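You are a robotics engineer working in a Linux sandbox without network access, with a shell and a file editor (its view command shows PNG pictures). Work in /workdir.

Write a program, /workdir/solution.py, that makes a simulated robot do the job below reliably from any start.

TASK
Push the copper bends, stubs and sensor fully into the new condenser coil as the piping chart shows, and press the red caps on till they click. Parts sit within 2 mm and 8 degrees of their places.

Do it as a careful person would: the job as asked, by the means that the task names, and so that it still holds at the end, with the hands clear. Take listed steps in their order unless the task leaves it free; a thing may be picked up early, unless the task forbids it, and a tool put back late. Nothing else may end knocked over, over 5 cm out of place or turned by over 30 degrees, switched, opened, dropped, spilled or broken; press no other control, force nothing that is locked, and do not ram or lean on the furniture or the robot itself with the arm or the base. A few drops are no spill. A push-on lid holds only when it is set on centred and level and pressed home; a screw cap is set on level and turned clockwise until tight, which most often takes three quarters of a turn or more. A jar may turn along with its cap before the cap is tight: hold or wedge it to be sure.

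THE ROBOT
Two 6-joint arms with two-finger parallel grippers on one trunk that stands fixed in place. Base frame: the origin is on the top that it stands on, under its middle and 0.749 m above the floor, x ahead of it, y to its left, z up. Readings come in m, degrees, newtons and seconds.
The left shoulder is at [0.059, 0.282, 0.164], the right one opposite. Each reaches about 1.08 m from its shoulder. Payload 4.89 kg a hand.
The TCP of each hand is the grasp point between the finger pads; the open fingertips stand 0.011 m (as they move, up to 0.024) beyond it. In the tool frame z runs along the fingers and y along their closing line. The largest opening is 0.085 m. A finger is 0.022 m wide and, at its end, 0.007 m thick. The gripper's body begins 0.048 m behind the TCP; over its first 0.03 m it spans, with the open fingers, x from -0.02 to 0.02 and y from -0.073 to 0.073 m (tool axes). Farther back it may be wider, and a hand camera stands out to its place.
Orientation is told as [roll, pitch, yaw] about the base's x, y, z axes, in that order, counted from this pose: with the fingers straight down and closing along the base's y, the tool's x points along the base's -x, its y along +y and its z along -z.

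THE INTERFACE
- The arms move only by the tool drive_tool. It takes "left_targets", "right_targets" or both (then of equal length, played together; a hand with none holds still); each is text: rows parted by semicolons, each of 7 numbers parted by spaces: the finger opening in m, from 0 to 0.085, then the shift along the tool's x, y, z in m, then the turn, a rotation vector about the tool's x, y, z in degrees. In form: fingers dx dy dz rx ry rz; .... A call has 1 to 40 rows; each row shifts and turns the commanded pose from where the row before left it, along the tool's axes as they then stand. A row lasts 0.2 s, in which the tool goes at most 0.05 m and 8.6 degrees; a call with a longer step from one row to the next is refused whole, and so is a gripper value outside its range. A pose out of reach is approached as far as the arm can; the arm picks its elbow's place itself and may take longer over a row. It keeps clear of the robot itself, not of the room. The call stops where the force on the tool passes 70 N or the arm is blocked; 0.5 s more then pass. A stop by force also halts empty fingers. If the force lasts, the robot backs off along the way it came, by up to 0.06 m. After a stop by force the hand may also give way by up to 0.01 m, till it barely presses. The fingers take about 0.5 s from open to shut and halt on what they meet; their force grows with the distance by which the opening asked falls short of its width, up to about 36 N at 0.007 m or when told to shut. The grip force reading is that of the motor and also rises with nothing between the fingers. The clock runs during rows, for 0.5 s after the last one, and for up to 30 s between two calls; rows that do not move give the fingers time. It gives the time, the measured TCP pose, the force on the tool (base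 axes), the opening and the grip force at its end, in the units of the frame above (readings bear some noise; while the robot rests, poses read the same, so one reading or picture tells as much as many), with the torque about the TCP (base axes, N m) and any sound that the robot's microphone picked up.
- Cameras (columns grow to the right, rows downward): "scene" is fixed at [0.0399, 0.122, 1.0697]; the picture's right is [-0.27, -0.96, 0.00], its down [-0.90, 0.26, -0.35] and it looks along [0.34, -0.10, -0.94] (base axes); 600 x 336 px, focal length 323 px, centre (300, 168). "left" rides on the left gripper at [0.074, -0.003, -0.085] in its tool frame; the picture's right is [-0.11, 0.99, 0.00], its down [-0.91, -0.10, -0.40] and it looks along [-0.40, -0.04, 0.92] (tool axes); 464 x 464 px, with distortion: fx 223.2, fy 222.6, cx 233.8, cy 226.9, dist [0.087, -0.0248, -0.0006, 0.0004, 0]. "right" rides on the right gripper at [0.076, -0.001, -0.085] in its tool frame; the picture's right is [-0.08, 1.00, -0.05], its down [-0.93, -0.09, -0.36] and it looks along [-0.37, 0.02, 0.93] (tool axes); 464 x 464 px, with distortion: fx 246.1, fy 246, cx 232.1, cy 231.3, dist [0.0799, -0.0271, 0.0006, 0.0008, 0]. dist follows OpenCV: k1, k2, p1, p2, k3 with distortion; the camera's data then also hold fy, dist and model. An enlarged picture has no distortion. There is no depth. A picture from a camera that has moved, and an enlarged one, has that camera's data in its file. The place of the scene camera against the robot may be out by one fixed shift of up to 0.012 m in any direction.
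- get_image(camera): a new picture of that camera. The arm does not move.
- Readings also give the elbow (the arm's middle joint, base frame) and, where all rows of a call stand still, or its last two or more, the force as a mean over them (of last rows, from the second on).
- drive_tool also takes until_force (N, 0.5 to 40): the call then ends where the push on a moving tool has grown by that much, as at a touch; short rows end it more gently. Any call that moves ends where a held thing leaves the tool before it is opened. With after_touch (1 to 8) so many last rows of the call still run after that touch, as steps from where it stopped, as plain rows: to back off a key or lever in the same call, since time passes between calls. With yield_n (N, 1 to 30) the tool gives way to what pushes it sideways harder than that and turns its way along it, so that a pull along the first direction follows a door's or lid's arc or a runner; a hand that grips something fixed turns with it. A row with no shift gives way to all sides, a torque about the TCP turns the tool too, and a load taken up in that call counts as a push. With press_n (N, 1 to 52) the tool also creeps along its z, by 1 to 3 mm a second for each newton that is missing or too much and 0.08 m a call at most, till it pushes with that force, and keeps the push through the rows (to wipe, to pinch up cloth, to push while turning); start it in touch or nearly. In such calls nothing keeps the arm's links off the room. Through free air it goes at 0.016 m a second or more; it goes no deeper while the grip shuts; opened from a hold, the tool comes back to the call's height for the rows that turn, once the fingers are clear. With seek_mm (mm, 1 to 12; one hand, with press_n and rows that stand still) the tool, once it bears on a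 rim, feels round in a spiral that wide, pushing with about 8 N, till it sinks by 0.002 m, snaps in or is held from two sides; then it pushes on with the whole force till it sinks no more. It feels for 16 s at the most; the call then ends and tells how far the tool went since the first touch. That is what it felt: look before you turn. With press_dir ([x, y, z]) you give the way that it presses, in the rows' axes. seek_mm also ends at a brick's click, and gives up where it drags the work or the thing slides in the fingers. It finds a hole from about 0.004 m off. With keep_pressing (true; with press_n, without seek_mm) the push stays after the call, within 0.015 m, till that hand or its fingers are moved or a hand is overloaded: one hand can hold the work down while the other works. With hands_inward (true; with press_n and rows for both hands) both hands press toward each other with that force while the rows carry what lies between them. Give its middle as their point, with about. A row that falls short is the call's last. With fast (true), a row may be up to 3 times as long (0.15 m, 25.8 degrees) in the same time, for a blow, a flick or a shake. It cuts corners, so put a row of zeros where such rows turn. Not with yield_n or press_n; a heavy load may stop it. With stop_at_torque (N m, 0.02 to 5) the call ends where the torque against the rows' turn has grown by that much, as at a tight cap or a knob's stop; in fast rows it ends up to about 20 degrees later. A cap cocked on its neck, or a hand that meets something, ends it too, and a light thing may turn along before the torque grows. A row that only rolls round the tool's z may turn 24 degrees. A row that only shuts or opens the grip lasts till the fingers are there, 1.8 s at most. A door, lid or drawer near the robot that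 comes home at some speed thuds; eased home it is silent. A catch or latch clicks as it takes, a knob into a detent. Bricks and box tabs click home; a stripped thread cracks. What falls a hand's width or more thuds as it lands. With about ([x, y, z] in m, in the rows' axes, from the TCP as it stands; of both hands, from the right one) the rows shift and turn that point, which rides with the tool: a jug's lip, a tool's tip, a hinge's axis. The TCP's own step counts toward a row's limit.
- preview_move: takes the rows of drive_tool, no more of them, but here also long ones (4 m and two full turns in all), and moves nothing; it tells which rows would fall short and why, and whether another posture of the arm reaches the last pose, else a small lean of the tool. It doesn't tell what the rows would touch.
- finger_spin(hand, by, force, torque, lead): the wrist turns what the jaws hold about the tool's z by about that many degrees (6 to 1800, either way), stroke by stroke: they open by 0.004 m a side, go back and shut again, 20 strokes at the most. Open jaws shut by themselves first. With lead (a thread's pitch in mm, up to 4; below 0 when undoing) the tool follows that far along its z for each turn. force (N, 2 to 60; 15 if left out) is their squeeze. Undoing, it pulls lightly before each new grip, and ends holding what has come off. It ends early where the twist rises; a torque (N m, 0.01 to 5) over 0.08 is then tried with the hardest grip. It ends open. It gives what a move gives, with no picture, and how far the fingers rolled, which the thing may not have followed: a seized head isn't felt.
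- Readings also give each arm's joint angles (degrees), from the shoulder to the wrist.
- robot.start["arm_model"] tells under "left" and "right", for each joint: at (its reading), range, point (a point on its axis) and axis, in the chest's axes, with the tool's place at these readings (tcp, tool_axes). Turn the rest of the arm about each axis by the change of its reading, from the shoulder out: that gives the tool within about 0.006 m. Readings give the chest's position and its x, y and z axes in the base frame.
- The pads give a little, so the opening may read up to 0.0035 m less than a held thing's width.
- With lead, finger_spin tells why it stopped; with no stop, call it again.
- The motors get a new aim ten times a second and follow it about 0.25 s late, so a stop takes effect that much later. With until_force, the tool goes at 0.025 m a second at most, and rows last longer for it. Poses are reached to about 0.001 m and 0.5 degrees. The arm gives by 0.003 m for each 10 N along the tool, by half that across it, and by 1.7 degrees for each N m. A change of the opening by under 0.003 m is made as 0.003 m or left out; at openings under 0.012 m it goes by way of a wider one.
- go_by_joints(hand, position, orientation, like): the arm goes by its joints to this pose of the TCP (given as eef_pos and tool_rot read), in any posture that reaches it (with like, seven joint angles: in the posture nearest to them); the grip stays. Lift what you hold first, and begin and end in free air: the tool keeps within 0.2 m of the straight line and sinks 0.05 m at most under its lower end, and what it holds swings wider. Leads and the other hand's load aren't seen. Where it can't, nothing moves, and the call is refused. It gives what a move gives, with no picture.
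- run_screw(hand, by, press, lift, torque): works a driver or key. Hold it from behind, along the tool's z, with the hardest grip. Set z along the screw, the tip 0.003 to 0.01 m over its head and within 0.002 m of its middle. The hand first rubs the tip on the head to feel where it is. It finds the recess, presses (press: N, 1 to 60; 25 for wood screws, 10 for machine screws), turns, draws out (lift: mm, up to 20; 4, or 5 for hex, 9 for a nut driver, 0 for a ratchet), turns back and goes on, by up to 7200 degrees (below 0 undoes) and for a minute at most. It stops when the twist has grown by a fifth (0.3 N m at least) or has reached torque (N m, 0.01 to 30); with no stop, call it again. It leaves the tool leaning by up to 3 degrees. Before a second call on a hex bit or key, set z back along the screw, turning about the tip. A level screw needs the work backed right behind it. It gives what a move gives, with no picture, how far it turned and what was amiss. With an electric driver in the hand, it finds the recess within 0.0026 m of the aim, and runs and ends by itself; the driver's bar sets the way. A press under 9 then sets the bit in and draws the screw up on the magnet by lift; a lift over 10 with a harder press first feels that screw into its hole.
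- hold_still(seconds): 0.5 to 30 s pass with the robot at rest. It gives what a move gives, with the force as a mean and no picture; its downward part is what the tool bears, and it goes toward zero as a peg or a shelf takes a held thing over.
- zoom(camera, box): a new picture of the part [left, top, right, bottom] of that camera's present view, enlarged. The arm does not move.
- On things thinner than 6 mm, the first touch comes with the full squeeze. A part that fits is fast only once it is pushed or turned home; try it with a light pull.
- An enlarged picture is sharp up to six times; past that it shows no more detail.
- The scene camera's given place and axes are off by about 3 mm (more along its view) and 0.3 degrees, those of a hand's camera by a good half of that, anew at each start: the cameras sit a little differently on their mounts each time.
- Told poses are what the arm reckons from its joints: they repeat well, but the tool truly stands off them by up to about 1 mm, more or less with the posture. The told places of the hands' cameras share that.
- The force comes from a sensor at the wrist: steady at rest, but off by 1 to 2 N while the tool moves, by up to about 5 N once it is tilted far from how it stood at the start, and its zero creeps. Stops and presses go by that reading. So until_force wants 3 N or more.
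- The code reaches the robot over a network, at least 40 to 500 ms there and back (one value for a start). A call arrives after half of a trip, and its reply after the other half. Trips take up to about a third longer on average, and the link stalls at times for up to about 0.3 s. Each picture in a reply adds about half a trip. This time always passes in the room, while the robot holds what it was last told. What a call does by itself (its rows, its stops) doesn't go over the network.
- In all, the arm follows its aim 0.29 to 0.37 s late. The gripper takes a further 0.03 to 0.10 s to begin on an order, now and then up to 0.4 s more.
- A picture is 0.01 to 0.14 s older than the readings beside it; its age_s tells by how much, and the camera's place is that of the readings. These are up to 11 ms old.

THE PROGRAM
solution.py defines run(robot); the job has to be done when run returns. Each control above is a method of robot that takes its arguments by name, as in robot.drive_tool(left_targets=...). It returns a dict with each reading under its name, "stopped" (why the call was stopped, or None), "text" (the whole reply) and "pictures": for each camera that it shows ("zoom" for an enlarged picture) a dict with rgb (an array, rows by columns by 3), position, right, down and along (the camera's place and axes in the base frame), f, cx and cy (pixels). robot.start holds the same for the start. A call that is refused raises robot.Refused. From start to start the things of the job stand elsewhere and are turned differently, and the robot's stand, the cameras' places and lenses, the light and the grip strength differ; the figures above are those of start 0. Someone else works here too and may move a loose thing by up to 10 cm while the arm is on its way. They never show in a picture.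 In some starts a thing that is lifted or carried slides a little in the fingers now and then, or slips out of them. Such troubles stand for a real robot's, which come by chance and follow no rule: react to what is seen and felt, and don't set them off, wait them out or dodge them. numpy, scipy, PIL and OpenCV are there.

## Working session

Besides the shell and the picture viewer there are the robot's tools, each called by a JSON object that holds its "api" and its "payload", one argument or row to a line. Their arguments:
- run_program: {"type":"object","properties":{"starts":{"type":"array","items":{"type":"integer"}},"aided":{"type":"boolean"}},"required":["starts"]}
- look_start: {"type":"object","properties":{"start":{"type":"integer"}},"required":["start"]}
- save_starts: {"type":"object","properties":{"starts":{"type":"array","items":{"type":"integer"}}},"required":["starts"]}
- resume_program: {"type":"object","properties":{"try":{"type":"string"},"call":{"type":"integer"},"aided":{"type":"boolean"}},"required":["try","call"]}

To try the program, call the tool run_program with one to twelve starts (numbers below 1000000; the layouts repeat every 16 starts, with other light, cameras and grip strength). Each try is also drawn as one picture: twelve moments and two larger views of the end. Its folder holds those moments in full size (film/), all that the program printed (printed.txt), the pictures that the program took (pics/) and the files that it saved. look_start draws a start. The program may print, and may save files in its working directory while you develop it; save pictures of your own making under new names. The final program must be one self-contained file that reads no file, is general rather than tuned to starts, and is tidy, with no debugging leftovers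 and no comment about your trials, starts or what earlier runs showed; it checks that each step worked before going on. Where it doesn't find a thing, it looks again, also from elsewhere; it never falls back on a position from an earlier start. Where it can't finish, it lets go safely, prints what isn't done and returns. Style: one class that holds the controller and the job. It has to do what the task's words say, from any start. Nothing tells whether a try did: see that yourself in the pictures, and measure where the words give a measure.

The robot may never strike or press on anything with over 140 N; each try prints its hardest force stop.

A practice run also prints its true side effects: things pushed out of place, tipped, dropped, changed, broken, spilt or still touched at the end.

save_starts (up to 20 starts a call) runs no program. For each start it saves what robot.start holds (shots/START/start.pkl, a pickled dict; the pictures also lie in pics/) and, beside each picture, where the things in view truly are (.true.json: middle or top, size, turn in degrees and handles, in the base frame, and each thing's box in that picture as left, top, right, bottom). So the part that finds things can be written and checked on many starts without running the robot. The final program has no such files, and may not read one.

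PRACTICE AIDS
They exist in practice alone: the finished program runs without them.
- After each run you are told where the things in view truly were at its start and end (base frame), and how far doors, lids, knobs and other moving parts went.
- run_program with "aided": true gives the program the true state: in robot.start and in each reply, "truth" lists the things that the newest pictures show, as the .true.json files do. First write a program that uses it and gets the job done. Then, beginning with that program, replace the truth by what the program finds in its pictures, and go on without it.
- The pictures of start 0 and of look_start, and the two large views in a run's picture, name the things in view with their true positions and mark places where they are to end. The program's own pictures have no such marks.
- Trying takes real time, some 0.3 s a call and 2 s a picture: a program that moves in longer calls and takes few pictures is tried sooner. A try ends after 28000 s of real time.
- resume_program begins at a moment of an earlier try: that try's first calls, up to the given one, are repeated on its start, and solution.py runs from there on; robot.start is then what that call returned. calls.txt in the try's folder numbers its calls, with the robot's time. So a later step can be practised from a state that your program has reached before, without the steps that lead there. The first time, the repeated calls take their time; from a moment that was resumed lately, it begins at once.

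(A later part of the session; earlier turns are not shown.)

View /workdir/pics/a.png

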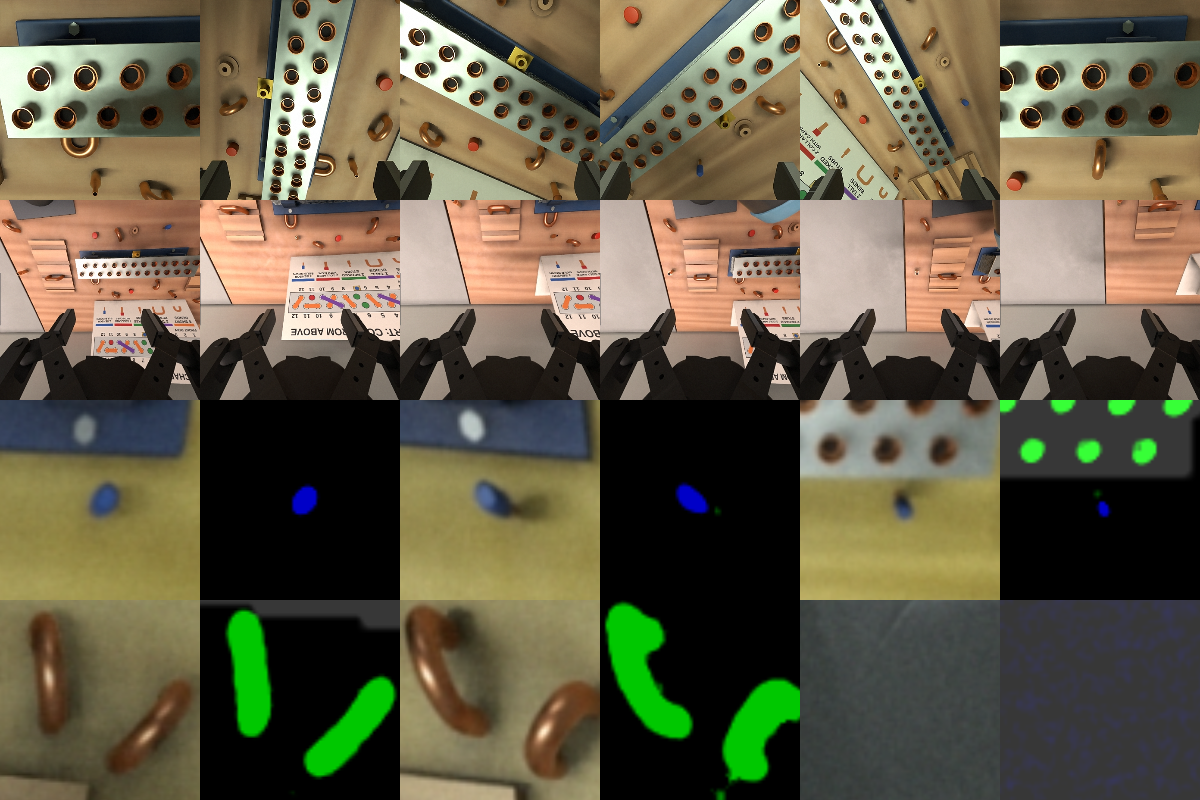

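```bash
cd /workdir && wc -l dev/*.py && sed -n 1,420p dev/main.py
```

```text
    58 dev/base.py
    76 dev/c1.py
    21 dev/c2.py
    17 dev/e1.py
    42 dev/e2.py
    32 dev/e3.py
    53 dev/e4.py
    15 dev/ed.py
   117 dev/hooks.py
  1576 dev/main.py
  1341 dev/main_v1.py
  1365 dev/main_v2.py
  1526 dev/main_v3.py
     8 dev/mklay.py
    18 dev/mkres.py
    45 dev/off.py
    18 dev/ortho.py
   181 dev/p1.py
   339 dev/p2.py
    26 dev/show.py
    12 dev/show2.py
    26 dev/show3.py
   129 dev/sim.py
    20 dev/t1.py
    30 dev/t2.py
    22 dev/t3.py
    17 dev/t4.py
    10 dev/t5.py
    15 dev/t6.py
    25 dev/t7.py
    23 dev/t8.py
    18 dev/t9.py
    31 dev/u.py
    11 dev/why.py
    13 dev/x1.py
    33 dev/x2.py
  7309 total
"""Fits the bends, stubs, sensor and caps into the condenser coil as its piping chart shows.

The coil's tube ends locate the work and calibrate the hand cameras. Each part is found by its
outline, gripped where the arm has room, measured in the fingers by the other hand's camera, led
into its place by touch, and pressed home with the shut fingertips.

Poses are 4 x 4 matrices, lengths are in metres and angles in degrees. The coil's frame lies on the
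bench under its middle, x towards the back row. A part's frame lies at its foot, z up.
"""
import heapq
import itertools
import math
from functools import lru_cache
from types import SimpleNamespace

import cv2
import numpy as np
from numpy.linalg import inv, norm
from scipy.optimize import least_squares, minimize
from scipy.spatial import cKDTree
from scipy.spatial.transform import Rotation

SIDE = {"left": 1.0, "right": -1.0}
OTHER = {"left": "right", "right": "left"}
DOWN = np.diag([-1.0, 1.0, -1.0, 1.0])
MIRROR = {"left": np.diag([1.0, -1.0, 1.0, 1.0]), "right": np.eye(4)}

# The right arm; the left one is its mirror image.
SHOULDER = np.array([0.06, -0.42, 0.164])
UPPER_ARM, FOREARM, WRIST_SIDE, WRIST, TOOL = 0.425, 0.392, 0.134, 0.1, 0.242
JOINT_RANGE = np.array([[-130, -75, 18, -58, 20, -169], [130, 105, 160, 266, 160, 169]])
WIDE, JAW_SPARE = 0.085, 0.008
ARM_YIELD = 0.0003  # metres for each newton
# The robot refuses to come closer to itself than this.
ELBOW_LIMIT, ARMS_APART = 158, 0.036
HAND_GUARD = np.array([[0, 0, -0.02, 0.073], [0, 0, -0.06, 0.073], [0.082, 0, -0.099, 0.034]])

# The work at nominal size; the measured pitch of the coil scales it.
PITCH, TUBE, RIM_RADIUS, RIM_HEIGHT = 0.031, 0.006, 0.0082, 0.095
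HOLES = np.array([[(row - 0.5) * PITCH * 0.75 ** 0.5, (5.75 - row / 2 - i) * PITCH, RIM_HEIGHT]
                  for row in (0, 1) for i in range(12)])
WELL = np.array([-0.042, 0.0, 0.092])
HEIGHT = {"short": 0.0365, "tall": 0.0525, "necked": 0.044, "collared": 0.05, "sensor": 0.0415,
          "cap": 0.017}
DEPTH = {"short": 0.009, "tall": 0.009, "necked": 0.009, "collared": 0.009, "sensor": 0.02,
         "cap": 0.012}
SPAN = {"short": PITCH, "tall": PITCH * 3 ** 0.5}
PROFILE_MM = {
    "necked": [(0, 5.2), (1, 6), (25, 6), (30, 3.15), (44, 3.15)],
    "collared": [(0, 5.2), (1, 6), (35.5, 6), (36, 8.2), (37, 8.2), (38, 6), (50, 6)],
    "sensor": [(0, 2.3), (1, 2.85), (21, 2.85), (21.1, 5.7), (38.5, 5.7), (41.5, 3.8)],
    "cap": [(0, 9), (16, 9), (17, 8.2)],
}
# Where a part can be pinched: the point between the pads, the turns that take y to the closing
# line, the width there and a cost.
FACES, ENDS = [(0, 0, 0), (0, 0, 180)], [(90, 0, 0), (-90, 0, 0)]
LEGS, ALL_ROUND = [(0, 0, 90), (0, 0, 270)], [(0, 0, turn) for turn in range(0, 360, 15)]
PINCHES = {
    "short": [((0, 0, 0.0305), FACES, 0.012, 0), ((0, 0, 0.013), LEGS, 0.043, 2),
              ((0.0155, 0, 0.009), LEGS, 0.012, 4), ((-0.0155, 0, 0.009), LEGS, 0.012, 4)],
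    "tall": [((0, 0, 0.0475), FACES, 0.012, 0), ((0, 0, 0.027), LEGS, 0.0657, 2),
             ((0.0268, 0, 0.02), LEGS, 0.012, 4), ((-0.0268, 0, 0.02), LEGS, 0.012, 4)],
    "necked": [((0, 0, 0.039), ALL_ROUND, 0.0063, 0), ((0, 0, 0.02), ALL_ROUND, 0.012, 2),
               ((0, 0, 0.022), ENDS, 0.044, 3)],
    "collared": [((0, 0, 0.046), ALL_ROUND, 0.012, 0), ((0, 0, 0.017), ALL_ROUND, 0.012, 2),
                 ((0, 0, 0.025), ENDS, 0.05, 3)],
    "sensor": [((0, 0, 0.034), ALL_ROUND, 0.0114, 0), ((0, 0, 0.0207), ENDS, 0.0415, 3)],
    "cap": [((0, 0, 0.011), ALL_ROUND, 0.018, 0), ((0, 0, 0.0085), ENDS, 0.017, 3)],
}
# Where that point lies on the pads: beside their middle, behind their edge, and a cost.
ON_PAD = [(0, 0.007, 0), (0, 0.0045, 0.4), (-0.006, 0.007, 0.7), (0.006, 0.007, 0.7),
          (-0.0075, 0.003, 1.2), (0.0075, 0.003, 1.2)]
NAME = {"short": "short bend", "tall": "tall bend", "necked": "necked stub",
        "collared": "collared stub", "sensor": "sensor", "cap": "cap"}
# What is left over of the parts that go into the coil gets a second turn before the caps.
STAGES = (("short",), ("tall",), ("necked", "collared"), ("sensor",)) * 2 + (("cap",),)

# Boxes (low and high corner) to keep out of: the coil, and the bench's fixed equipment round it.
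COIL_TOP = [((-0.0335, -0.1975, 0.077), (0.0335, 0.1975, 0.081)),
            ((-0.022, -0.187, 0.08), (0.022, 0.187, RIM_HEIGHT)),
            ((-0.052, -0.012, 0.069), (-0.033, 0.012, 0.073)),
            ((-0.048, -0.006, 0.07), (-0.036, 0.006, 0.092))]
COIL_FOOT = [((-0.032, -0.19, 0), (0.032, 0.19, 0.078)),
             ((-0.05, -0.203, 0), (0.05, 0.203, 0.008)),
             ((-0.039, 0.127, 0), (0.039, 0.169, 0.048)),
             ((-0.039, -0.169, 0), (0.039, -0.127, 0.048))]
RACK = [((-0.101, -0.064, 0), (0.101, 0.064, 0.016))]
HOLDER = [((-0.007, -0.007, 0), (0.007, 0.007, 0.02)),
          ((-0.016, -0.01, 0), (0.016, 0.01, 0.004)),
          ((-0.01, -0.016, 0), (0.01, 0.016, 0.004))]
TALL_FIXTURES = [((0.38, -2, 0), (0.6, 2, 2)),
                 ((0.108, 0.445, 0), (0.172, 1.5, 0.066)),
                 ((0.24, 0.41, 0), (0.305, 0.475, 0.245)),
                 ((0.2, 0.455, 0), (0.345, 0.6, 0.285)),
                 ((0.15, 0.5, 0), (0.22, 0.57, 0.265)),
                 ((0.17, 0.665, 0), (0.4, 1.5, 0.275))]

LEAST_ROOM = 0.001
PRESS_FORCES = (51, 56, 61)
SEATED_WITHIN = 0.0012


def pose(shift=(0, 0, 0), turn=(0, 0, 0)):
    """A pose from a shift and a rotation vector."""
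    frame = np.eye(4)
    frame[:3, :3] = cv2.Rodrigues(np.radians(np.asarray(turn, float)))[0]
    frame[:3, 3] = shift
    return frame


def turn_of(frame):
    return Rotation.from_matrix(frame[:3, :3]).as_rotvec(degrees=True)


def raised(frame, height):
    return pose((0, 0, height)) @ frame


def downward(position, yaw=0.0, pitch=0.0):
    """A tool pose with the fingers down, pitched about their closing line."""
    return pose(position, (0, 0, yaw)) @ pose(turn=(0, pitch, 0)) @ DOWN


def apply(frame, points):
    return np.asarray(points) @ frame[:3, :3].T + frame[:3, 3]


def unit(vectors):
    return vectors / np.maximum(norm(vectors, axis=-1, keepdims=True), 1e-12)


def grid(*axes):
    return np.stack(np.meshgrid(*axes, indexing="ij"), -1).squeeze()


def boxes(corners, radius=0.0):
    """Solids, one a row: three axes, middle, half sizes and the radius of a skin round the box."""
    low, high = np.array(corners, float).transpose(1, 0, 2)
    return np.c_[np.tile(np.eye(3).ravel(), (len(low), 1)), (low + high) / 2, abs(high - low) / 2,
                 np.full(len(low), radius)]


def rod(start, end, radius, half_width=0.0):
    """A round-ended solid between two points, which may be widened along x."""
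    start, end = np.asarray(start, float), np.asarray(end, float)
    z = unit(end - start)
    y = unit(np.array([0, z[2], -z[1]])) if abs(z[0]) < 0.9999 else np.array([0.0, 1.0, 0.0])
    x = [y[1] * z[2] - y[2] * z[1], y[2] * z[0], -y[1] * z[0]]
    sizes = [half_width, 0, norm(end - start) / 2, radius]
    return np.concatenate([x, y, z, (start + end) / 2, sizes])[None]


def moved(frame, solids):
    axes = solids[:, :9].reshape(-1, 3, 3) @ frame[:3, :3].T
    return np.hstack([axes.reshape(-1, 9), apply(frame, solids[:, 9:12]), solids[:, 12:]])


def padded(solids, margin):
    return np.c_[solids[:, :15], solids[:, 15] + margin]


def distances(points, solids):
    """How far each point is from the nearest solid; below zero inside it."""
    axes = solids[:, :9].reshape(-1, 3, 3).transpose(1, 0, 2)
    local = axes @ points.T - (axes * solids[:, 9:12]).sum(2)[..., None]
    beyond = abs(local) - solids[:, 12:15].T[..., None]
    outside = np.sqrt((np.maximum(beyond, 0) ** 2).sum(0)) + np.minimum(beyond.max(0), 0)
    return (outside - solids[:, 15:]).min(0)


def spacing(frame, spheres, solids):
    """The least distance from spheres (x, y, z, radius) that ride on a frame to the solids."""
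    return (distances(apply(frame, spheres[:, :3]), solids) - spheres[:, 3]).min()


def crossed(eye, rays, solids):
    """Which rays from the eye meet one of the solids."""
    hit = np.zeros(rays.shape[:-1], bool)
    for solid in solids:
        axes, half = solid[:9].reshape(3, 3), solid[12:15] + solid[15]
        slope = 1 / (axes @ rays.reshape(-1, 3).T + 1e-12)
        middle, spread = (axes @ (solid[9:12] - eye))[:, None] * slope, half[:, None] * abs(slope)
        enter, leave = (middle - spread).max(0), (middle + spread).min(0)
        hit |= ((enter < leave) & (enter > 0)).reshape(hit.shape)
    return hit


def balls(solids):
    """Spheres that stand for the solids in tests of clearance."""
    found = []
    for solid in solids:
        step = max(1.3 * solid[15], 0.007)
        ticks = [np.linspace(-half, half, math.ceil(2 * half / step) + 1) for half in solid[12:15]]
        points = grid(*ticks).reshape(-1, 3) @ solid[:9].reshape(3, 3) + solid[9:12]
        found.append(np.c_[points, np.full(len(points), solid[15])])
    return np.vstack(found)


def fingertip(gap):
    """How far the fingertips stand beyond the TCP at this opening."""
    return math.sqrt(0.057 ** 2 - (gap / 2 - 0.0057) ** 2) - 0.0328


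def finger_solids(gap):
    tip, y = fingertip(gap), gap / 2
    one = boxes([((-0.011, y, tip - 0.037), (0.011, y + 0.007, tip)),
                 ((-0.0075, y + 0.007, tip - 0.04), (0.0075, y + 0.0135, tip - 0.0065))])
    return np.vstack([one, moved(MIRROR["left"], one)])


@lru_cache(None)
def hand_solids(gap):
    """The gripper in the tool frame; the last solid is its camera."""
    tip, y = fingertip(gap), gap / 2
    knuckle = (0, 0.057 + 0.14 * gap, -0.063 - 0.3 * gap)
    links = np.vstack([rod((0, y + 0.007, tip - 0.044), (0, 0.013, -0.078), 0.007, 0.0125),
                       rod((0, y + 0.025, tip - 0.049), knuckle, 0.008, 0.008)])
    return np.vstack([finger_solids(gap), links, moved(MIRROR["left"], links),
                      boxes([((-0.003, -0.026, -0.1), (0.003, 0.026, -0.066))], 0.018),
                      rod((0, 0, -0.125), (0, 0, -0.265), 0.046),
                      boxes([((-0.047, -0.008, -0.115), (-0.04, 0.008, -0.092))], 0.016),
                      rod((0.05, 0, -0.115), (0.082, 0, -0.099), 0.027)])


@lru_cache(None)
def hand_balls(gap):
    return balls(hand_solids(gap))


def joints_for(hand, tool):
    """The joint angles that give this tool pose with the elbow up, or None."""
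    tool = MIRROR[hand] @ tool @ MIRROR[hand]
    x, y, z = tool[:3, 3] - TOOL * tool[:3, 2] - SHOULDER
    if math.hypot(x, y) < WRIST_SIDE + 0.025:
        return None
    pan = math.atan2(y, x) - math.asin(WRIST_SIDE / math.hypot(x, y))
    local = pose(turn=(0, 0, -math.degrees(pan))) @ tool @ DOWN
    dip = math.atan2(local[0, 2], local[2, 2])
    out = math.sqrt(x * x + y * y - WRIST_SIDE ** 2) - WRIST * math.cos(dip)
    up = z + WRIST * math.sin(dip)
    cosine = (out * out + up * up - UPPER_ARM ** 2 - FOREARM ** 2) / (2 * UPPER_ARM * FOREARM)
    if max(abs(cosine), abs(local[1, 2])) >= 1:
        return None
    elbow = math.acos(cosine)
    lift = math.atan2(out, up) - math.atan2(FOREARM * math.sin(elbow), UPPER_ARM + FOREARM * cosine)
    joints = np.degrees([pan, lift, elbow, lift + elbow - dip, math.acos(-local[1, 2]),
                         -math.atan2(local[1, 0], local[1, 1])])
    return joints if ((joints > JOINT_RANGE[0]) & (joints < JOINT_RANGE[1])).all() else None


def arm_frames(hand, joints):
    """The frames of the shoulder, elbow, wrist and tool."""
    pan, lift, bend, dip, roll, spin = joints
    shoulder = MIRROR[hand] @ pose(SHOULDER, (0, 0, pan)) @ pose(turn=(0, lift, 0))
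    elbow = shoulder @ pose((0, 0, UPPER_ARM), (0, bend, 0))
    wrist = elbow @ pose((0, WRIST_SIDE, FOREARM), (0, -dip, 0))
    tool = wrist @ pose((WRIST, 0, 0), (90 - roll, 0, 0)) @ DOWN @ pose((0, 0, TOOL), (0, 0, spin))
    return shoulder, elbow, wrist, tool @ MIRROR[hand]


@lru_cache(None)
def link_solids():
    """The upper arm, forearm and wrist, each in its own frame."""
    return (np.vstack([rod((0, 0, 0), (0, 0.16, 0), 0.066),
                       rod((0, 0.138, 0), (0, 0.138, UPPER_ARM), 0.06),
                       rod((0, 0, UPPER_ARM), (0, 0.16, UPPER_ARM), 0.066)]),
            rod((0, 0.007, 0), (0, 0.007, FOREARM), 0.05),
            np.vstack([rod((0, -0.155, 0), (0, 0, 0), 0.05),
                       rod((-0.025, 0, 0), (WRIST, 0, 0), 0.05)]))


@lru_cache(None)
def link_balls():
    return [balls(solids) for solids in link_solids()]


def parking(hand):
    return downward((0.37, 0.6 * SIDE[hand], 0.38), -30 * SIDE[hand])


@lru_cache(None)
def parked_arm(hand):
    """The room that an upper arm takes up even when it is parked."""
    shoulder = arm_frames(hand, joints_for(hand, parking(hand)))[0]
    return padded(moved(shoulder, link_solids()[0]), ARMS_APART)


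@lru_cache(None)
def arm_base(hand):
    return moved(MIRROR[hand], rod(SHOULDER * [1, 1, 0], SHOULDER, 0.068))


@lru_cache(None)
def shape(kind, scale):
    """A part as a run of rings, as points all over its skin, and as solids."""
    if kind in SPAN:
        arc, half, radius = np.linspace(0, np.pi / 2, 7), SPAN[kind] / 2, PITCH / 2
        leg = HEIGHT[kind] - TUBE - radius
        x = np.r_[-half, -half, radius - half - radius * np.cos(arc)]
        z, lean = np.r_[0, 0.001, leg + radius * np.sin(arc)], np.r_[0, 0, arc]
        x, z, lean = np.r_[x, -x[::-1]], np.r_[z, z[::-1]], np.r_[lean, np.pi - lean[::-1]]
        radii = np.where(z > 0, TUBE, 0.0052)
        knots = np.c_[x, 0 * x, np.maximum(z, TUBE)][[0, 3, 6, 11, 14, 17]] * scale
        solids = np.vstack([rod(a, b, TUBE + 0.001) for a, b in zip(knots, knots[1:])])
    else:
        z, radii = np.array(PROFILE_MM[kind]).T / 1000
        x = lean = 0 * z
        core = radii.max() - 0.005
        solids = boxes([((-core, -core, 0.005), (core, core, z[-1] * scale - 0.005))], 0.005)
    around = np.linspace(0, 2 * np.pi, 24, endpoint=False)[:, None]
    across = np.c_[np.cos(lean), 0 * lean, -np.sin(lean)][:, None]
    spokes = np.cos(around) * across + np.sin(around) * [0, 1, 0]
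    rings = (np.c_[x, 0 * x, z][:, None] + radii[:, None, None] * spokes) * scale
    skin = [np.linspace(a, b, int(norm(a - b, axis=1).max() / 0.0008) + 2)
            for a, b in zip(rings, rings[1:])]
    pieces = {"sensor": {"copper": rings[:3], "blue": rings[3:]},
              "cap": {"red": rings}}.get(kind, {"copper": rings})
    return SimpleNamespace(rings=rings, pieces=pieces, skin=np.vstack(skin).reshape(-1, 3), solids=solids,
                           spins=[pose(turn=turn) for turn in (FACES if kind in SPAN else ALL_ROUND)],
                           middle=np.array([0, 0, HEIGHT[kind] * scale / 2]))


@lru_cache(None)
def holds(kind, scale):
    """The ways to hold a part: cost, the tool's pose in the part's frame, and width."""
    found, skin = [], shape(kind, scale).skin
    for point, turns, width, cost in PINCHES[kind]:
        point, width = np.multiply(point, scale), width * scale
        jaws = np.vstack([finger_solids(width + spare) for spare in (0.001, JAW_SPARE)])
        for pitch, (aside, depth, extra) in itertools.product(range(-165, 181, 15), ON_PAD):
            jaw = downward((0, 0, 0), 0, pitch) @ pose((aside, 0, depth - fingertip(width)))
            for turn in turns:
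                tool = pose(point, turn) @ jaw
                if kind in SPAN or turn == turns[0]:
                    fits = distances(apply(inv(tool), skin), jaws).min() > 0
                if fits:
                    found.append((cost + extra + 3 * math.acos(np.clip(-tool[2, 2], -1, 1)), tool, width))
    return found


def alike(grip, other):
    return grip.hand == other.hand and norm((grip.tool - other.tool) * [1, 1, 1, 30]) < 0.45


def project(view, points, camera=None):
    """The pixels at which a view shows these points."""
    camera = view.camera if camera is None else camera
    local = (points - camera[:3, 3]) @ camera[:3, :3]
    flat = local[..., :2] / np.maximum(local[..., 2:], 1e-3)
    r2 = np.minimum((flat * flat).sum(-1, keepdims=True), 2.5)
    return flat * (1 + view.dist[0] * r2 + view.dist[1] * r2 * r2) * view.focal + view.centre


def rays_of(view, pixels):
    flat = bent = (pixels - view.centre) / view.focal
    for _ in range(4):
        r2 = np.minimum((flat * flat).sum(-1, keepdims=True), 2.5)
        flat = bent / (1 + view.dist[0] * r2 + view.dist[1] * r2 * r2)
    return flat @ view.camera[:3, :2].T + view.camera[:3, 2]


def pixels_per_metre(view, point):
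    return view.focal[0] / max((point - view.camera[:3, 3]) @ view.camera[:3, 2], 0.05)


def sample(image, pixels):
    """The image's values at these pixels; zero outside it."""
    where = pixels.reshape(len(pixels), -1, 2).astype(np.float32)
    values = cv2.remap(image, where, None, cv2.INTER_LINEAR)
    return values.reshape(pixels.shape[:-1] + image.shape[2:])


def blurred(image, sigma):
    return cv2.GaussianBlur(image.astype(np.float32), (0, 0), sigma)


def ramp(values, low, high):
    return np.clip((values - low) / (high - low), 0, 1).astype(np.float32)


def disc(radius):
    return cv2.getStructuringElement(cv2.MORPH_ELLIPSE, (2 * round(radius) + 1,) * 2)


def shown(view, solids):
    """The mask of where the solids lie in a view."""
    height, width = view.rgb.shape[:2]
    pixels = grid(np.arange(1.5, height, 4), np.arange(1.5, width, 4))[..., ::-1]
    hit = crossed(view.camera[:3, 3], rays_of(view, pixels), solids)
    return cv2.resize(hit.astype(np.float32), (width, height))


def silhouette(rings, border):
    """The mask of a run of projected rings, and where its first pixel lies."""
    corner = np.floor(rings.min((0, 1))) - border
    mask = np.zeros((np.ceil(rings.max((0, 1))) - corner + border + 1).astype(int)[::-1], np.uint8)
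    fine = np.round((rings - corner) * 16).astype(np.int32)
    for i in range(len(fine) - 1):
        cv2.fillConvexPoly(mask, cv2.convexHull(fine[i:i + 2].reshape(-1, 2)), 1, shift=4)
    return mask, corner


class CoilFitter:
    """Drives both arms and does the job. A step that does not work raises RuntimeError."""

    def __init__(self, robot):
        self.robot = robot
        self.state = robot.start
        self.aim = {hand: self.tool(hand) for hand in SIDE}
        self.gap = dict.fromkeys(SIDE, WIDE)
        self.trim = {hand: np.eye(4) for hand in SIDE}
        self.wood = {}
        self.lens = {hand: self.view_of(hand, robot.start["pictures"][hand]) for hand in SIDE}
        self.mount = {hand: inv(self.tool(hand)) @ self.lens[hand].camera for hand in SIDE}
        self.coil = {}
        self.work = np.eye(4)
        self.chart = None
        self.scale = 1.0
        self.slots = []
        self.parts = []
```

```bash
cd /workdir && sed -n 420,860p dev/main.py
```

```text
        self.parts = []
        self.held = None
        self.worker = "right"
        self.surveys = 0
        self.surveyed = False
        self.clicks = 0
        self.mishaps = []
        self.tried = []
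        self.random = np.random.default_rng(0)

    # ------------------------------------------------------------------ room to move

    def shape(self, kind):
        return shape(kind, self.scale)

    def screens(self):
        """What stands high enough to hide a part, apart from the arms."""
        solids = [boxes([((-0.11, -0.028, 0), (0.078, 0.028, 0.105)),
                         ((-0.055, -0.055, 0), (0.055, 0.055, 0.07))]),
                  rod((0, 0, 0.1), (-0.15, 0, 0.8), 0.025)]
        solids += [arm_base(hand) for hand in SIDE]
        if self.coil:
            solids += [moved(self.work, boxes(np.array(COIL_TOP) * self.scale)),
                       moved(self.work, boxes(TALL_FIXTURES))]
        else:
            solids.append(boxes([((0.56, -2, 0), (1, 2, 2)), ((0.35, -2, 0), (1, 2, 0.29))]))
        if self.chart is not None:
            solids.append(moved(self.chart, boxes([((-0.003, -0.216, 0), (0.006, 0.216, 0.31))])))
        elif self.coil:
            solids.append(moved(self.work, boxes([((0.17, -0.4, 0), (0.4, 0.4, 0.12)),
                                                  ((0.22, -0.4, 0), (0.4, 0.4, 0.28))])))
        solids += [moved(self.work @ slot.pose, self.shape(slot.kind).solids)
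                   for slot in self.slots if slot.filled]
        return np.vstack(solids)

    def low_fixtures(self):
        things = (((0, 0, 0), COIL_FOOT), ((-0.105, 0, 0), HOLDER),
                  ((0.0175, 0.305, 0), RACK), ((0.0175, -0.305, 0), RACK))
        return np.vstack([moved(self.work @ pose(place), boxes(np.array(corners) * self.scale))
                          for place, corners in things]
                         + [boxes([((-0.04, y - 0.1, -0.02), (0.162, y + 0.1, 0.004)) for y in (-0.42, 0.42)])])

    def bench(self):
        return boxes([((-1, -2, -1), (2, 2, self.work[2, 3]))])

    def obstacles(self, but=None):
        loose = [moved(part.pose, self.shape(part.kind).solids) for part in self.parts if part is not but]
        return np.vstack([self.screens(), self.low_fixtures()] + loose)

    def arm_solids(self, hand):
        """The whole arm as it stands now; the last solid is its camera."""
        frames = arm_frames(hand, np.delete(self.state[hand + "_joint angles"], 2))
        return np.vstack([moved(frame, link) for frame, link in zip(frames, link_solids())]
                         + [moved(self.tool(hand), hand_solids(self.gap[hand]))])

    def clearance(self, hand, tool, gap, solids, floor=0.001, load=None):
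        """The arm's least distance from the solids and the robot; -1 where it cannot be at all."""
        spheres = hand_balls(gap) if load is None else np.vstack([hand_balls(gap), load])
        lowest = (apply(tool, spheres[:, :3])[:, 2] - spheres[:, 3]).min() - self.work[2, 3]
        joints = joints_for(hand, tool) if lowest > floor else None
        if joints is None:
            return -1.0
        shoulder, elbow, wrist, _ = arm_frames(hand, joints)
        upper_arm = np.vstack([arm_base(hand), moved(shoulder, link_solids()[0])])
        forearm = padded(moved(elbow, link_solids()[1]), 0.007)
        solids = np.vstack([solids, parked_arm(OTHER[hand])])
        return min(spacing(tool, spheres, np.vstack([solids, forearm])),
                   spacing(elbow, link_balls()[1], solids),
                   spacing(wrist, link_balls()[2], np.vstack([solids, upper_arm, self.bench()])),
                   3 * spacing(tool, HAND_GUARD, upper_arm), 0.015 * (ELBOW_LIMIT - joints[2]))

    def load(self, hand):
        """What the hand carries, as spheres in the tool frame."""
        if self.held is None or hand != self.worker:
            return None
        return balls(moved(self.held.pose, self.shape(self.held.kind).solids))

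    @staticmethod
    def sweep(hand, start, end):
        """Tool poses, a row apart, along the straight way between two sets of joint angles."""
        probe = [arm_frames(hand, joints)[3] for joints in np.linspace(start, end, 7)]
        steps = [inv(a) @ b for a, b in zip(probe, probe[1:])]
        rows = 6 * max(max(norm(step[:3, 3]) / 0.043, norm(turn_of(step)) / 7.8) for step in steps)
        return [arm_frames(hand, joints)[3] for joints in np.linspace(start, end, int(rows) + 2)[1:]]

    @staticmethod
    def effort(start, end):
        return norm((end - start) * [1.3, 1.2, 1.0, 0.5, 0.8, 0.6]) / 100

    def route(self, hand, goal, detours=0):
        """The shortest clear way to the goal through raised poses and random detours, or None."""
        solids = np.vstack([self.obstacles(), padded(self.arm_solids(OTHER[hand]), ARMS_APART)])
        start, gap, load = self.aim[hand], self.gap[hand], self.load(hand)
        ends = [(end, self.clearance(hand, end, gap, solids, -1, load)) for end in (start, goal)]
        if joints_for(hand, start) is None or ends[1][1] <= 0:
            return None

        def clear(tool):
            need = min(room - 0.2 * abs(room) + 0.12 * norm(tool[:3, 3] - end[:3, 3]) for end, room in ends)
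            return self.clearance(hand, tool, gap, solids, 0.02, load) > min(need, 0.025)

        stops = [raised(end, height) for end in (start, goal) for height in (0.06, 0.13, 0.22)]
        stops += [pose(np.array([x, y * SIDE[hand], 0.36]) - end[:3, 3]) @ end
                  for x, y in ((0.38, 0.2), (0.4, 0.5)) for end in (start, goal, DOWN)]
        stops += [pose(self.random.normal((0, 0, 0.05), 0.06)) @ end @ pose(turn=self.random.normal(0, 12, 3))
                  for end in (start, goal) * detours]
        nodes = [joints_for(hand, tool) for tool in [start, goal] + list(filter(clear, stops))]
        ways, queue = {}, [(0.0, 0.0, 0, 0)]
        while queue and 1 not in ways:
            _, cost, node, before = heapq.heappop(queue)
            if node in ways:
                continue
            leg = self.sweep(hand, nodes[before], nodes[node]) if node else []
            if all(map(clear, leg)):
                ways[node] = ways.get(before, []) + leg
                for after, joints in enumerate(nodes):
                    total = cost + self.effort(nodes[node], joints) + 0.03
                    heapq.heappush(queue, (total + self.effort(joints, nodes[1]), total, after, node))
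        return ways.get(1)

    # ------------------------------------------------------------------ moving

    def tool(self, hand):
        frame = pose(self.state[hand + "_eef_pos"])
        frame[:3, :3] = Rotation.from_euler("xyz", self.state[hand + "_tool_rot"], True).as_matrix()
        return frame @ DOWN

    def drive(self, hand, rows, **options):
        """Plays rows of shifts and turns; tells whether the call was stopped."""
        text = "; ".join(" ".join(f"{v:.6f}" for v in (self.gap[hand], *row)) for row in rows)
        try:
            self.state = self.robot.drive_tool(**{hand + "_targets": text}, **options)
        except self.robot.Refused as refusal:
            raise RuntimeError(f"a move was refused: {refusal}") from refusal
        heard = str(self.state.get("heard", ""))
        self.clicks += "snap" in heard or "click" in heard
        if self.held is not None and self.gap[self.worker] == 0:
            self.check_grip()
        return bool(self.state["stopped"])

    def follow(self, hand, way, step=0.048, **options):
        """Moves in straight lines through the poses; tells whether it got to the last."""
        poses = [self.aim[hand]]
        for goal in way:
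            start, change = poses[-1], inv(poses[-1]) @ goal
            shift, turn = change[:3, 3], turn_of(change)
            count = int(max(norm(shift) / step, norm(turn) / 8.4)) + 1
            poses += [start @ pose(shift * i / count, turn * i / count) for i in range(1, count + 1)]
        steps = [inv(a) @ b for a, b in zip(poses, poses[1:])]
        rows = [(*change[:3, 3], *turn_of(change)) for change in steps]
        stopped = any(self.drive(hand, rows[i:i + 40], **options) for i in range(0, len(rows), 40))
        miss = inv(poses[-1]) @ self.tool(hand)
        share = 1.0 if stopped else 0.0 if options else 0.3
        arrived = not stopped and norm(miss[:3, 3]) < 0.004 and norm(turn_of(miss)) < 2
        share = share if arrived or options else 1.0
        self.aim[hand] = poses[-1] @ pose(share * miss[:3, 3], share * turn_of(miss))
        return arrived

    def go(self, hand, *way, **options):
        if not self.follow(hand, way, **options):
            raise RuntimeError(f"the {hand} hand was held up")

    def back_off(self, hand, height, step=0.02):
        """Rises out of a touch, after which the arm's aim has to be read anew."""
        self.follow(hand, [raised(self.aim[hand], height)], step)
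        self.aim[hand] = self.tool(hand)

    def travel(self, hand, goal, onward=()):
        """Goes round all obstacles. Parks the other arm if it is in the way, here or onward."""
        other, way = padded(self.arm_solids(OTHER[hand]), ARMS_APART), None
        if all(self.clearance(hand, tool, self.gap[hand], other, -1) > 0 for tool in onward):
            way = self.route(hand, goal)
        if way is None:
            self.park(OTHER[hand])
            way = self.route(hand, goal) or self.route(hand, goal, 25)
        if way is None:
            raise RuntimeError(f"the {hand} hand has no clear way")
        self.go(hand, *way)

    def park(self, hand):
        """Takes the arm out of the work, if there is a way."""
        if norm(self.aim[hand] - parking(hand)) > 0.05:
            way = self.route(hand, parking(hand)) or self.route(hand, parking(hand), 25)
            if way is not None:
                self.go(hand, *way)

    def set_gap(self, hand, gap):
        gap = round(min(gap, WIDE), 3)
        if gap != self.gap[hand]:
            self.gap[hand] = gap
            self.drive(hand, np.zeros((2, 6)))

    def force(self, hand):
        return self.state[hand + "_wrist_force"][2]

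    def press(self, hand, force):
        """Bears down until the wrist reads this force, aiming inwards as far as the arm yields outwards."""
        inwards = unit((apply(MIRROR[hand], SHOULDER) - self.aim[hand][:3, 3]) * [1, 1, 0])
        way = (0.18 * inwards - [0, 0, 1]) @ self.aim[hand][:3, :3]
        lowest = self.tool(hand)[2, 3] - 0.015
        for _ in range(7):
            missing = force - self.force(hand)
            if missing < 2 or self.tool(hand)[2, 3] < lowest:
                break
            count = int(missing / 7) + 1
            if self.drive(hand, [(*ARM_YIELD * missing / count * way, 0, 0, 0)] * count + [np.zeros(6)]):
                break
        self.aim[hand] = self.tool(hand)
        return self.aim[hand][2, 3]

    def feel_down(self, hand, goal, force):
        """Creeps to the goal or until it meets something; gives the height left to go."""
        self.follow(hand, [goal], 0.0012, until_force=force)
        return self.tool(hand)[2, 3] - goal[2, 3]

    def easiest(self, hand, choices, gap, room, test=None):
        """Of (cost, pose) choices, the cheapest to get to that leaves this much room."""
        now, solids, ranked = joints_for(hand, self.aim[hand]), self.obstacles(), []
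        for cost, tool in choices:
            joints = joints_for(hand, tool)
            if joints is not None and now is not None:
                ranked.append((cost + self.effort(now, joints), tool))
        for _, tool in sorted(ranked, key=lambda choice: choice[0]):
            if self.clearance(hand, tool, gap, solids) > room and (test is None or test(tool)):
                return tool
        raise RuntimeError(f"the {hand} hand has no room there")

    def visit(self, hand, frame, yaw=0.0, pitch=0.0):
        """Takes the open hand to a viewpoint, or as near to it as there is room; False if it cannot."""
        offsets = grid((0, 0.04, 0.08, 0.14), np.arange(4) * 0.05 * SIDE[hand], (0, 0.03, 0.06)).reshape(-1, 3)
        choices = [(8 * abs(offset).sum(), frame @ pose(offset, (0, 100 * offset[0], 0)) @ downward((0, 0, 0), yaw, pitch))
                   for offset in offsets]
        try:
            self.set_gap(hand, WIDE)
            self.travel(hand, self.easiest(hand, choices, WIDE, 0.02))
            return True
        except RuntimeError:
            return False

    # ------------------------------------------------------------------ taking pictures

    def view_of(self, hand, picture):
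        camera = pose(picture["position"])
        axes = np.array([picture["right"], picture["down"], picture["along"]]).T
        camera[:3, :3] = Rotation.from_matrix(axes).as_matrix()
        return SimpleNamespace(
            rgb=np.asarray(picture["rgb"]), camera=camera @ self.trim[hand],
            focal=np.array([picture["f"], picture.get("fy", picture["f"])]),
            centre=np.array([picture["cx"], picture["cy"]]) - 0.5, dist=picture.get("dist", (0, 0)))

    def look(self, hand, point=None, radius=0.06):
        """A picture by the hand's camera, whole or enlarged round a point."""
        if point is None:
            return self.view_of(hand, self.robot.get_image(camera=hand)["pictures"][hand])
        lens = self.lens[hand]
        lens.camera, size = self.tool(hand) @ self.mount[hand], np.array(lens.rgb.shape[1::-1])
        half = int(np.clip(radius * pixels_per_metre(lens, point), size.min() / 12 + 1, size.min() / 2))
        middle = np.clip(project(lens, point), half, size - half).astype(int)
        box = [int(v) for v in (*(middle - half), *(middle + half))]
        return self.view_of(hand, self.robot.zoom(camera=hand, box=box)["pictures"]["zoom"])

    @staticmethod
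    def mark_colours(view, point, backdrop):
        """Maps copper, red and blue things about as far off as the point. Warmth is red over green."""
        detail = pixels_per_metre(view, point)
        log = np.log(blurred(view.rgb, 0.7 if detail < 1500 else 1.2) + 8)
        view.warmth, yellow, view.light = log[..., 0] - log[..., 1], log[..., 1] - log[..., 2], log.mean(2)
        window = np.ones((int(0.012 * detail) * 2 + 1,) * 2, np.uint8)
        view.ground = np.maximum(cv2.morphologyEx(cv2.medianBlur(view.warmth, 5), cv2.MORPH_OPEN, window), backdrop)
        view.warm = ramp(view.warmth - view.ground, 0.04, 0.14)
        view.red = ramp(view.warmth - 1.5 * yellow, 0.1, 0.35)
        view.blue = ramp(-view.warmth - yellow, 0.05, 0.35)

    def mark_parts(self, view, point, backdrop):
        """Marks the colours, with a tube's gleams and dark bore, but without the coil's blue foot."""
        self.mark_colours(view, point, backdrop)
        detail = pixels_per_metre(view, point)

        def shaped(image, operation, radius):
            return cv2.morphologyEx(image, operation, disc(radius * detail))

        core = shaped(ramp(view.warm, 0.3, 1), cv2.MORPH_OPEN, 0.0005)
        gleam = ramp(shaped(shaped(view.light, cv2.MORPH_OPEN, 0.0005), cv2.MORPH_TOPHAT, 0.005), 0.2, 0.35)
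        gleam *= shaped(core, cv2.MORPH_DILATE, 0.0025) * (1 - view.blue)
        added = np.maximum(shaped(np.maximum(core, gleam), cv2.MORPH_CLOSE, 0.0045) - view.warm, 0)
        view.warm += added
        view.warmth += added * np.maximum(view.ground + 0.2 - view.warmth, 0)
        view.red = shaped(view.red, cv2.MORPH_DILATE, 0.0007)
        plate = shown(view, moved(self.work, boxes(np.array(COIL_FOOT) * self.scale, 0.002))) > 0
        tint = blurred(view.rgb[..., 2], 1) - blurred(view.rgb[..., 0], 1)
        paint = tint[plate & (view.blue * view.seen > 0.5)]
        if len(paint):
            view.blue[plate] *= ramp(tint[plate] / np.percentile(paint, 70), 1.3, 1.7)

    @staticmethod
    def colour_map(view, colour):
        """How much each pixel looks like this colour; copper and red may pass for each other."""
        if colour == "blue":
            return view.blue
        return view.warm * (0.6 + 0.4 * (view.red if colour == "red" else 1 - view.red))

    def bench_warmth(self, views):
        """The warmth of the bench's wood as the camera of these views shows it."""
        spots = apply(self.work, grid((-0.1, -0.08, 0.08, 0.1, 0.12), np.linspace(-0.2, 0.2, 41), 0))
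        colours = np.vstack([sample(blurred(view.rgb, 2), project(view, spots)) for view in views])
        log = np.log(colours[colours[..., 0] > 1.1 * colours[..., 2] + 15] + 8)
        return np.median(log[:, 0] - log[:, 1])

    def look_down(self, hand, point, radius=None):
        """A picture of the bench, with its parts and what is hidden in it marked."""
        view = self.look(hand) if radius is None else self.look(hand, point, radius)
        arms = np.vstack([self.arm_solids(hand)[:-1], self.arm_solids(OTHER[hand])])
        view.seen = ramp(shown(view, np.vstack([self.screens(), padded(arms, 0.002)])), 0.5, 0)
        self.mark_parts(view, point, self.wood[hand])
        return view

    def vantage(self, hand, point, earlier):
        """A tool pose with a free, slanting view of the point from a new side."""
        choices, solids = [], self.screens()
        for yaw, pitch, right, down in itertools.product(range(0, 360, 30), (0, -15, 20),
                                                         (-0.4, 0, 0.4), (-0.4, -0.1)):
            tool = downward((0, 0, 0), yaw, pitch)
            camera = tool @ self.mount[hand]
            sight = camera[:3, :3] @ unit(np.array([right, down, 1]))
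            apart = min([math.degrees(math.acos(min(sight @ unit(point - view.camera[:3, 3]), 1)))
                         for view in earlier] + [55])
            cost = abs(math.degrees(math.acos(-sight[2])) - 35) / 15 + (55 - apart) / 8
            choices += [(cost + abs(pitch) / 60 + 10 * far, pose(point - far * sight - camera[:3, 3]) @ tool)
                        for far in (0.25, 0.32, 0.42)]
        around = point + grid((-0.004, 0.004), (-0.004, 0.004), (-0.015, 0.025)).reshape(-1, 3)

        def free(tool):
            eye = (tool @ self.mount[hand])[:3, 3]
            upper_arm = moved(arm_frames(hand, joints_for(hand, tool))[0], link_solids()[0])
            return not crossed(eye, around - eye, np.vstack([solids, upper_arm])).any()

        return self.easiest(hand, choices, self.gap[hand], 0.025, free)

    # ------------------------------------------------------------------ the coil and its chart

    @staticmethod
    def spot_coil(view):
        """x, y, z, yaw and scale of the coil from the pattern of its tube ends, or None."""
        plane = grid(np.arange(0.08, 0.65, 0.0015), np.arange(-0.4, 0.4, 0.0015) + view.camera[1, 3],
                     RIM_HEIGHT)
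        log = np.log(blurred(view.rgb, 0.8) + 8)
        warmth = sample(log[..., 0] - log[..., 1], project(view, plane))
        spots = blurred(warmth, 4.5) - blurred(warmth, 8)
        spots = plane[(spots == cv2.dilate(spots, np.ones((13, 13)))) & (spots > 0.015)][:, :2]
        tree, spots, holes = cKDTree(spots), spots @ [1, 1j], HOLES[:, :2] @ [1, 1j]
        margins = grid((-0.028, 0.028), np.linspace(-0.186, 0.186, 49)).reshape(-1, 2) @ [1, 1j]
        tint, fits = log[..., 0] - log[..., 2] - 1, []
        for first, second in itertools.permutations(spots, 2):
            factor = (second - first) / (holes[10] - holes[1])
            if 0.88 < abs(factor) < 1.12 and factor.real > 0:
                laid = first + factor * (holes - holes[1])
                miss, match = tree.query(np.c_[laid.real, laid.imag])
                good = miss < 0.006
                if good.sum() >= 20:
                    factor, middle = np.polyfit(holes[good], spots[match][good], 1)
                    plate = middle + factor * margins
                    plate = np.c_[plate.real, plate.imag, np.full(len(plate), COIL_TOP[0][1][2])]
                    fits.append((sample(tint, project(view, plate)).mean() - good.sum() / 100, good.sum(), factor, middle))
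        _, count, factor, middle = min(fits, key=lambda fit: fit[0], default=(0, 0, 0, 0))
        if count < 23:
            return None
        return np.array([middle.real, middle.imag, RIM_HEIGHT, np.angle(factor, True), abs(factor)])

    @staticmethod
    def rim_points(coil, radius):
        """Points round all the rims, and their outward directions."""
        around = np.linspace(0, 2 * np.pi, 20, endpoint=False)
        spokes = np.tile(np.c_[np.cos(around), np.sin(around), 0 * around], (24, 1))
        frame = pose(coil[:3], (0, 0, coil[3]))
        points = (np.repeat(HOLES * [1, 1, 0], 20, 0) + radius * spokes) * coil[4]
        return apply(frame, points), spokes @ frame[:3, :3].T

    def rim_edges(self, view, camera, coil, radius, reach):
        """Where the view shows rims against the end plate: their numbers, pixels and normals."""
        points, spokes = self.rim_points(coil, radius)
        slant = (camera[:3, 3] - points) / (camera[2, 3] - coil[2])
        pixels = project(view, points, camera)
        inside = ((pixels > 10) & (pixels < np.array(view.rgb.shape[1::-1]) - 10)).all(1)
        offsets = np.linspace(-reach, reach, 41)
        lines = project(view, points[:, None] + spokes[:, None] * offsets[:, None], camera)
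        colours = sample(blurred(view.rgb, 0.8), lines)
        fall = -np.gradient(colours[..., 0] - colours[..., 2], axis=1) * np.exp(-(offsets / reach) ** 2 / 2)
        peak = fall.argmax(1)
        use = inside & ((slant * spokes).sum(1) < 0.08) & (norm(slant, axis=1) < 1.25)
        if use.sum() < 20:
            raise RuntimeError("the coil is out of view")
        use = np.flatnonzero(use & (peak % 40 > 0) & (fall.max(1) > 0.4 * np.median(fall.max(1)[use])))
        along = unit(project(view, points + np.cross([0, 0, 1e-3], spokes), camera) - pixels)
        return use, lines[use, peak[use]], along[use, ::-1] * [1, -1]

    def fit_coil(self, views, coil, rim_height=None):
        """Fits the coil, and the camera's error on its mount, to the rims in several views."""
        prior = np.r_[coil, RIM_RADIUS, np.zeros(6)]
        spread = np.r_[0.02, 0.02, 0.01, 3, 0.03, 0.0002, [0.002] * 3, [0.2] * 3]
        values = prior.copy()
        if rim_height is not None:
            prior[2], spread[2] = rim_height, 0.0001

        def misses(trial, edges):
            points = self.rim_points(trial, trial[5])[0]
            trim = pose(trial[6:9], trial[9:])
            off = [((found - project(view, points[use], view.camera @ trim)) * normals).sum(1)
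                   for view, (use, found, normals) in zip(views, edges)]
            return np.r_[0.3 * np.arcsinh(np.concatenate(off) / 0.5), (trial - prior) / spread]

        for reach in (0.005, 0.004, 0.003, 0.002, 0.0012, 0.0012):
            trim = pose(values[6:9], values[9:])
            edges = [self.rim_edges(view, view.camera @ trim, values, values[5], reach) for view in views]
            result = least_squares(misses, values, x_scale=spread, args=(edges,), max_nfev=12)
            values = result.x
        if np.median(abs(result.fun)) > 0.3:
            raise RuntimeError("the coil's tube ends do not fit the pictures")
        return values[:5], pose(values[6:9], values[9:])

    def place_coil(self, hand, coil):
        self.scale = float(coil[4])
        self.work = self.coil[hand] = pose(coil[:3] - [0, 0, RIM_HEIGHT * coil[4]], (0, 0, coil[3]))

    def find_coil(self):
        for hand, x, y in (("right", 0.33, -0.08), ("right", 0.36, -0.2), ("left", 0.33, 0.05),
                           ("left", 0.42, -0.08), ("right", 0.42, -0.32), ("left", 0.3, 0.2)):
            if self.visit(hand, pose((x, y, 0.37))):
                view = self.look(hand)
                coil = self.spot_coil(view)
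                if coil is not None:
                    self.visit(hand, pose((x, coil[1] + np.copysign(0.12, coil[1] - y), 0.36)))
                    return self.fit_coil([view, self.look(hand)], coil)[0]
        raise RuntimeError("the coil was not found")

    def calibrate(self, hand, coil):
        """Measures the coil as this arm reckons it: by views from all round, and by a touch."""
        frame, side, views = raised(self.work, RIM_HEIGHT * self.scale), SIDE[hand], []
        for y, height, yaw, radius in ((0.12, 0.09, 0, 0.07), (0, 0.14, 80, 0.11), (0, 0.14, -30, 0.11),
                                       (0, 0.14, -140, 0.11), (0, 0.25, -60, 0.19), (-0.12, 0.09, 0, 0.07)):
            if self.visit(hand, frame @ pose((0.04 * (y != 0), y * side, height)), yaw * side):
                views.append(self.look(hand, apply(frame, (0, y * side, 0)), radius))
```

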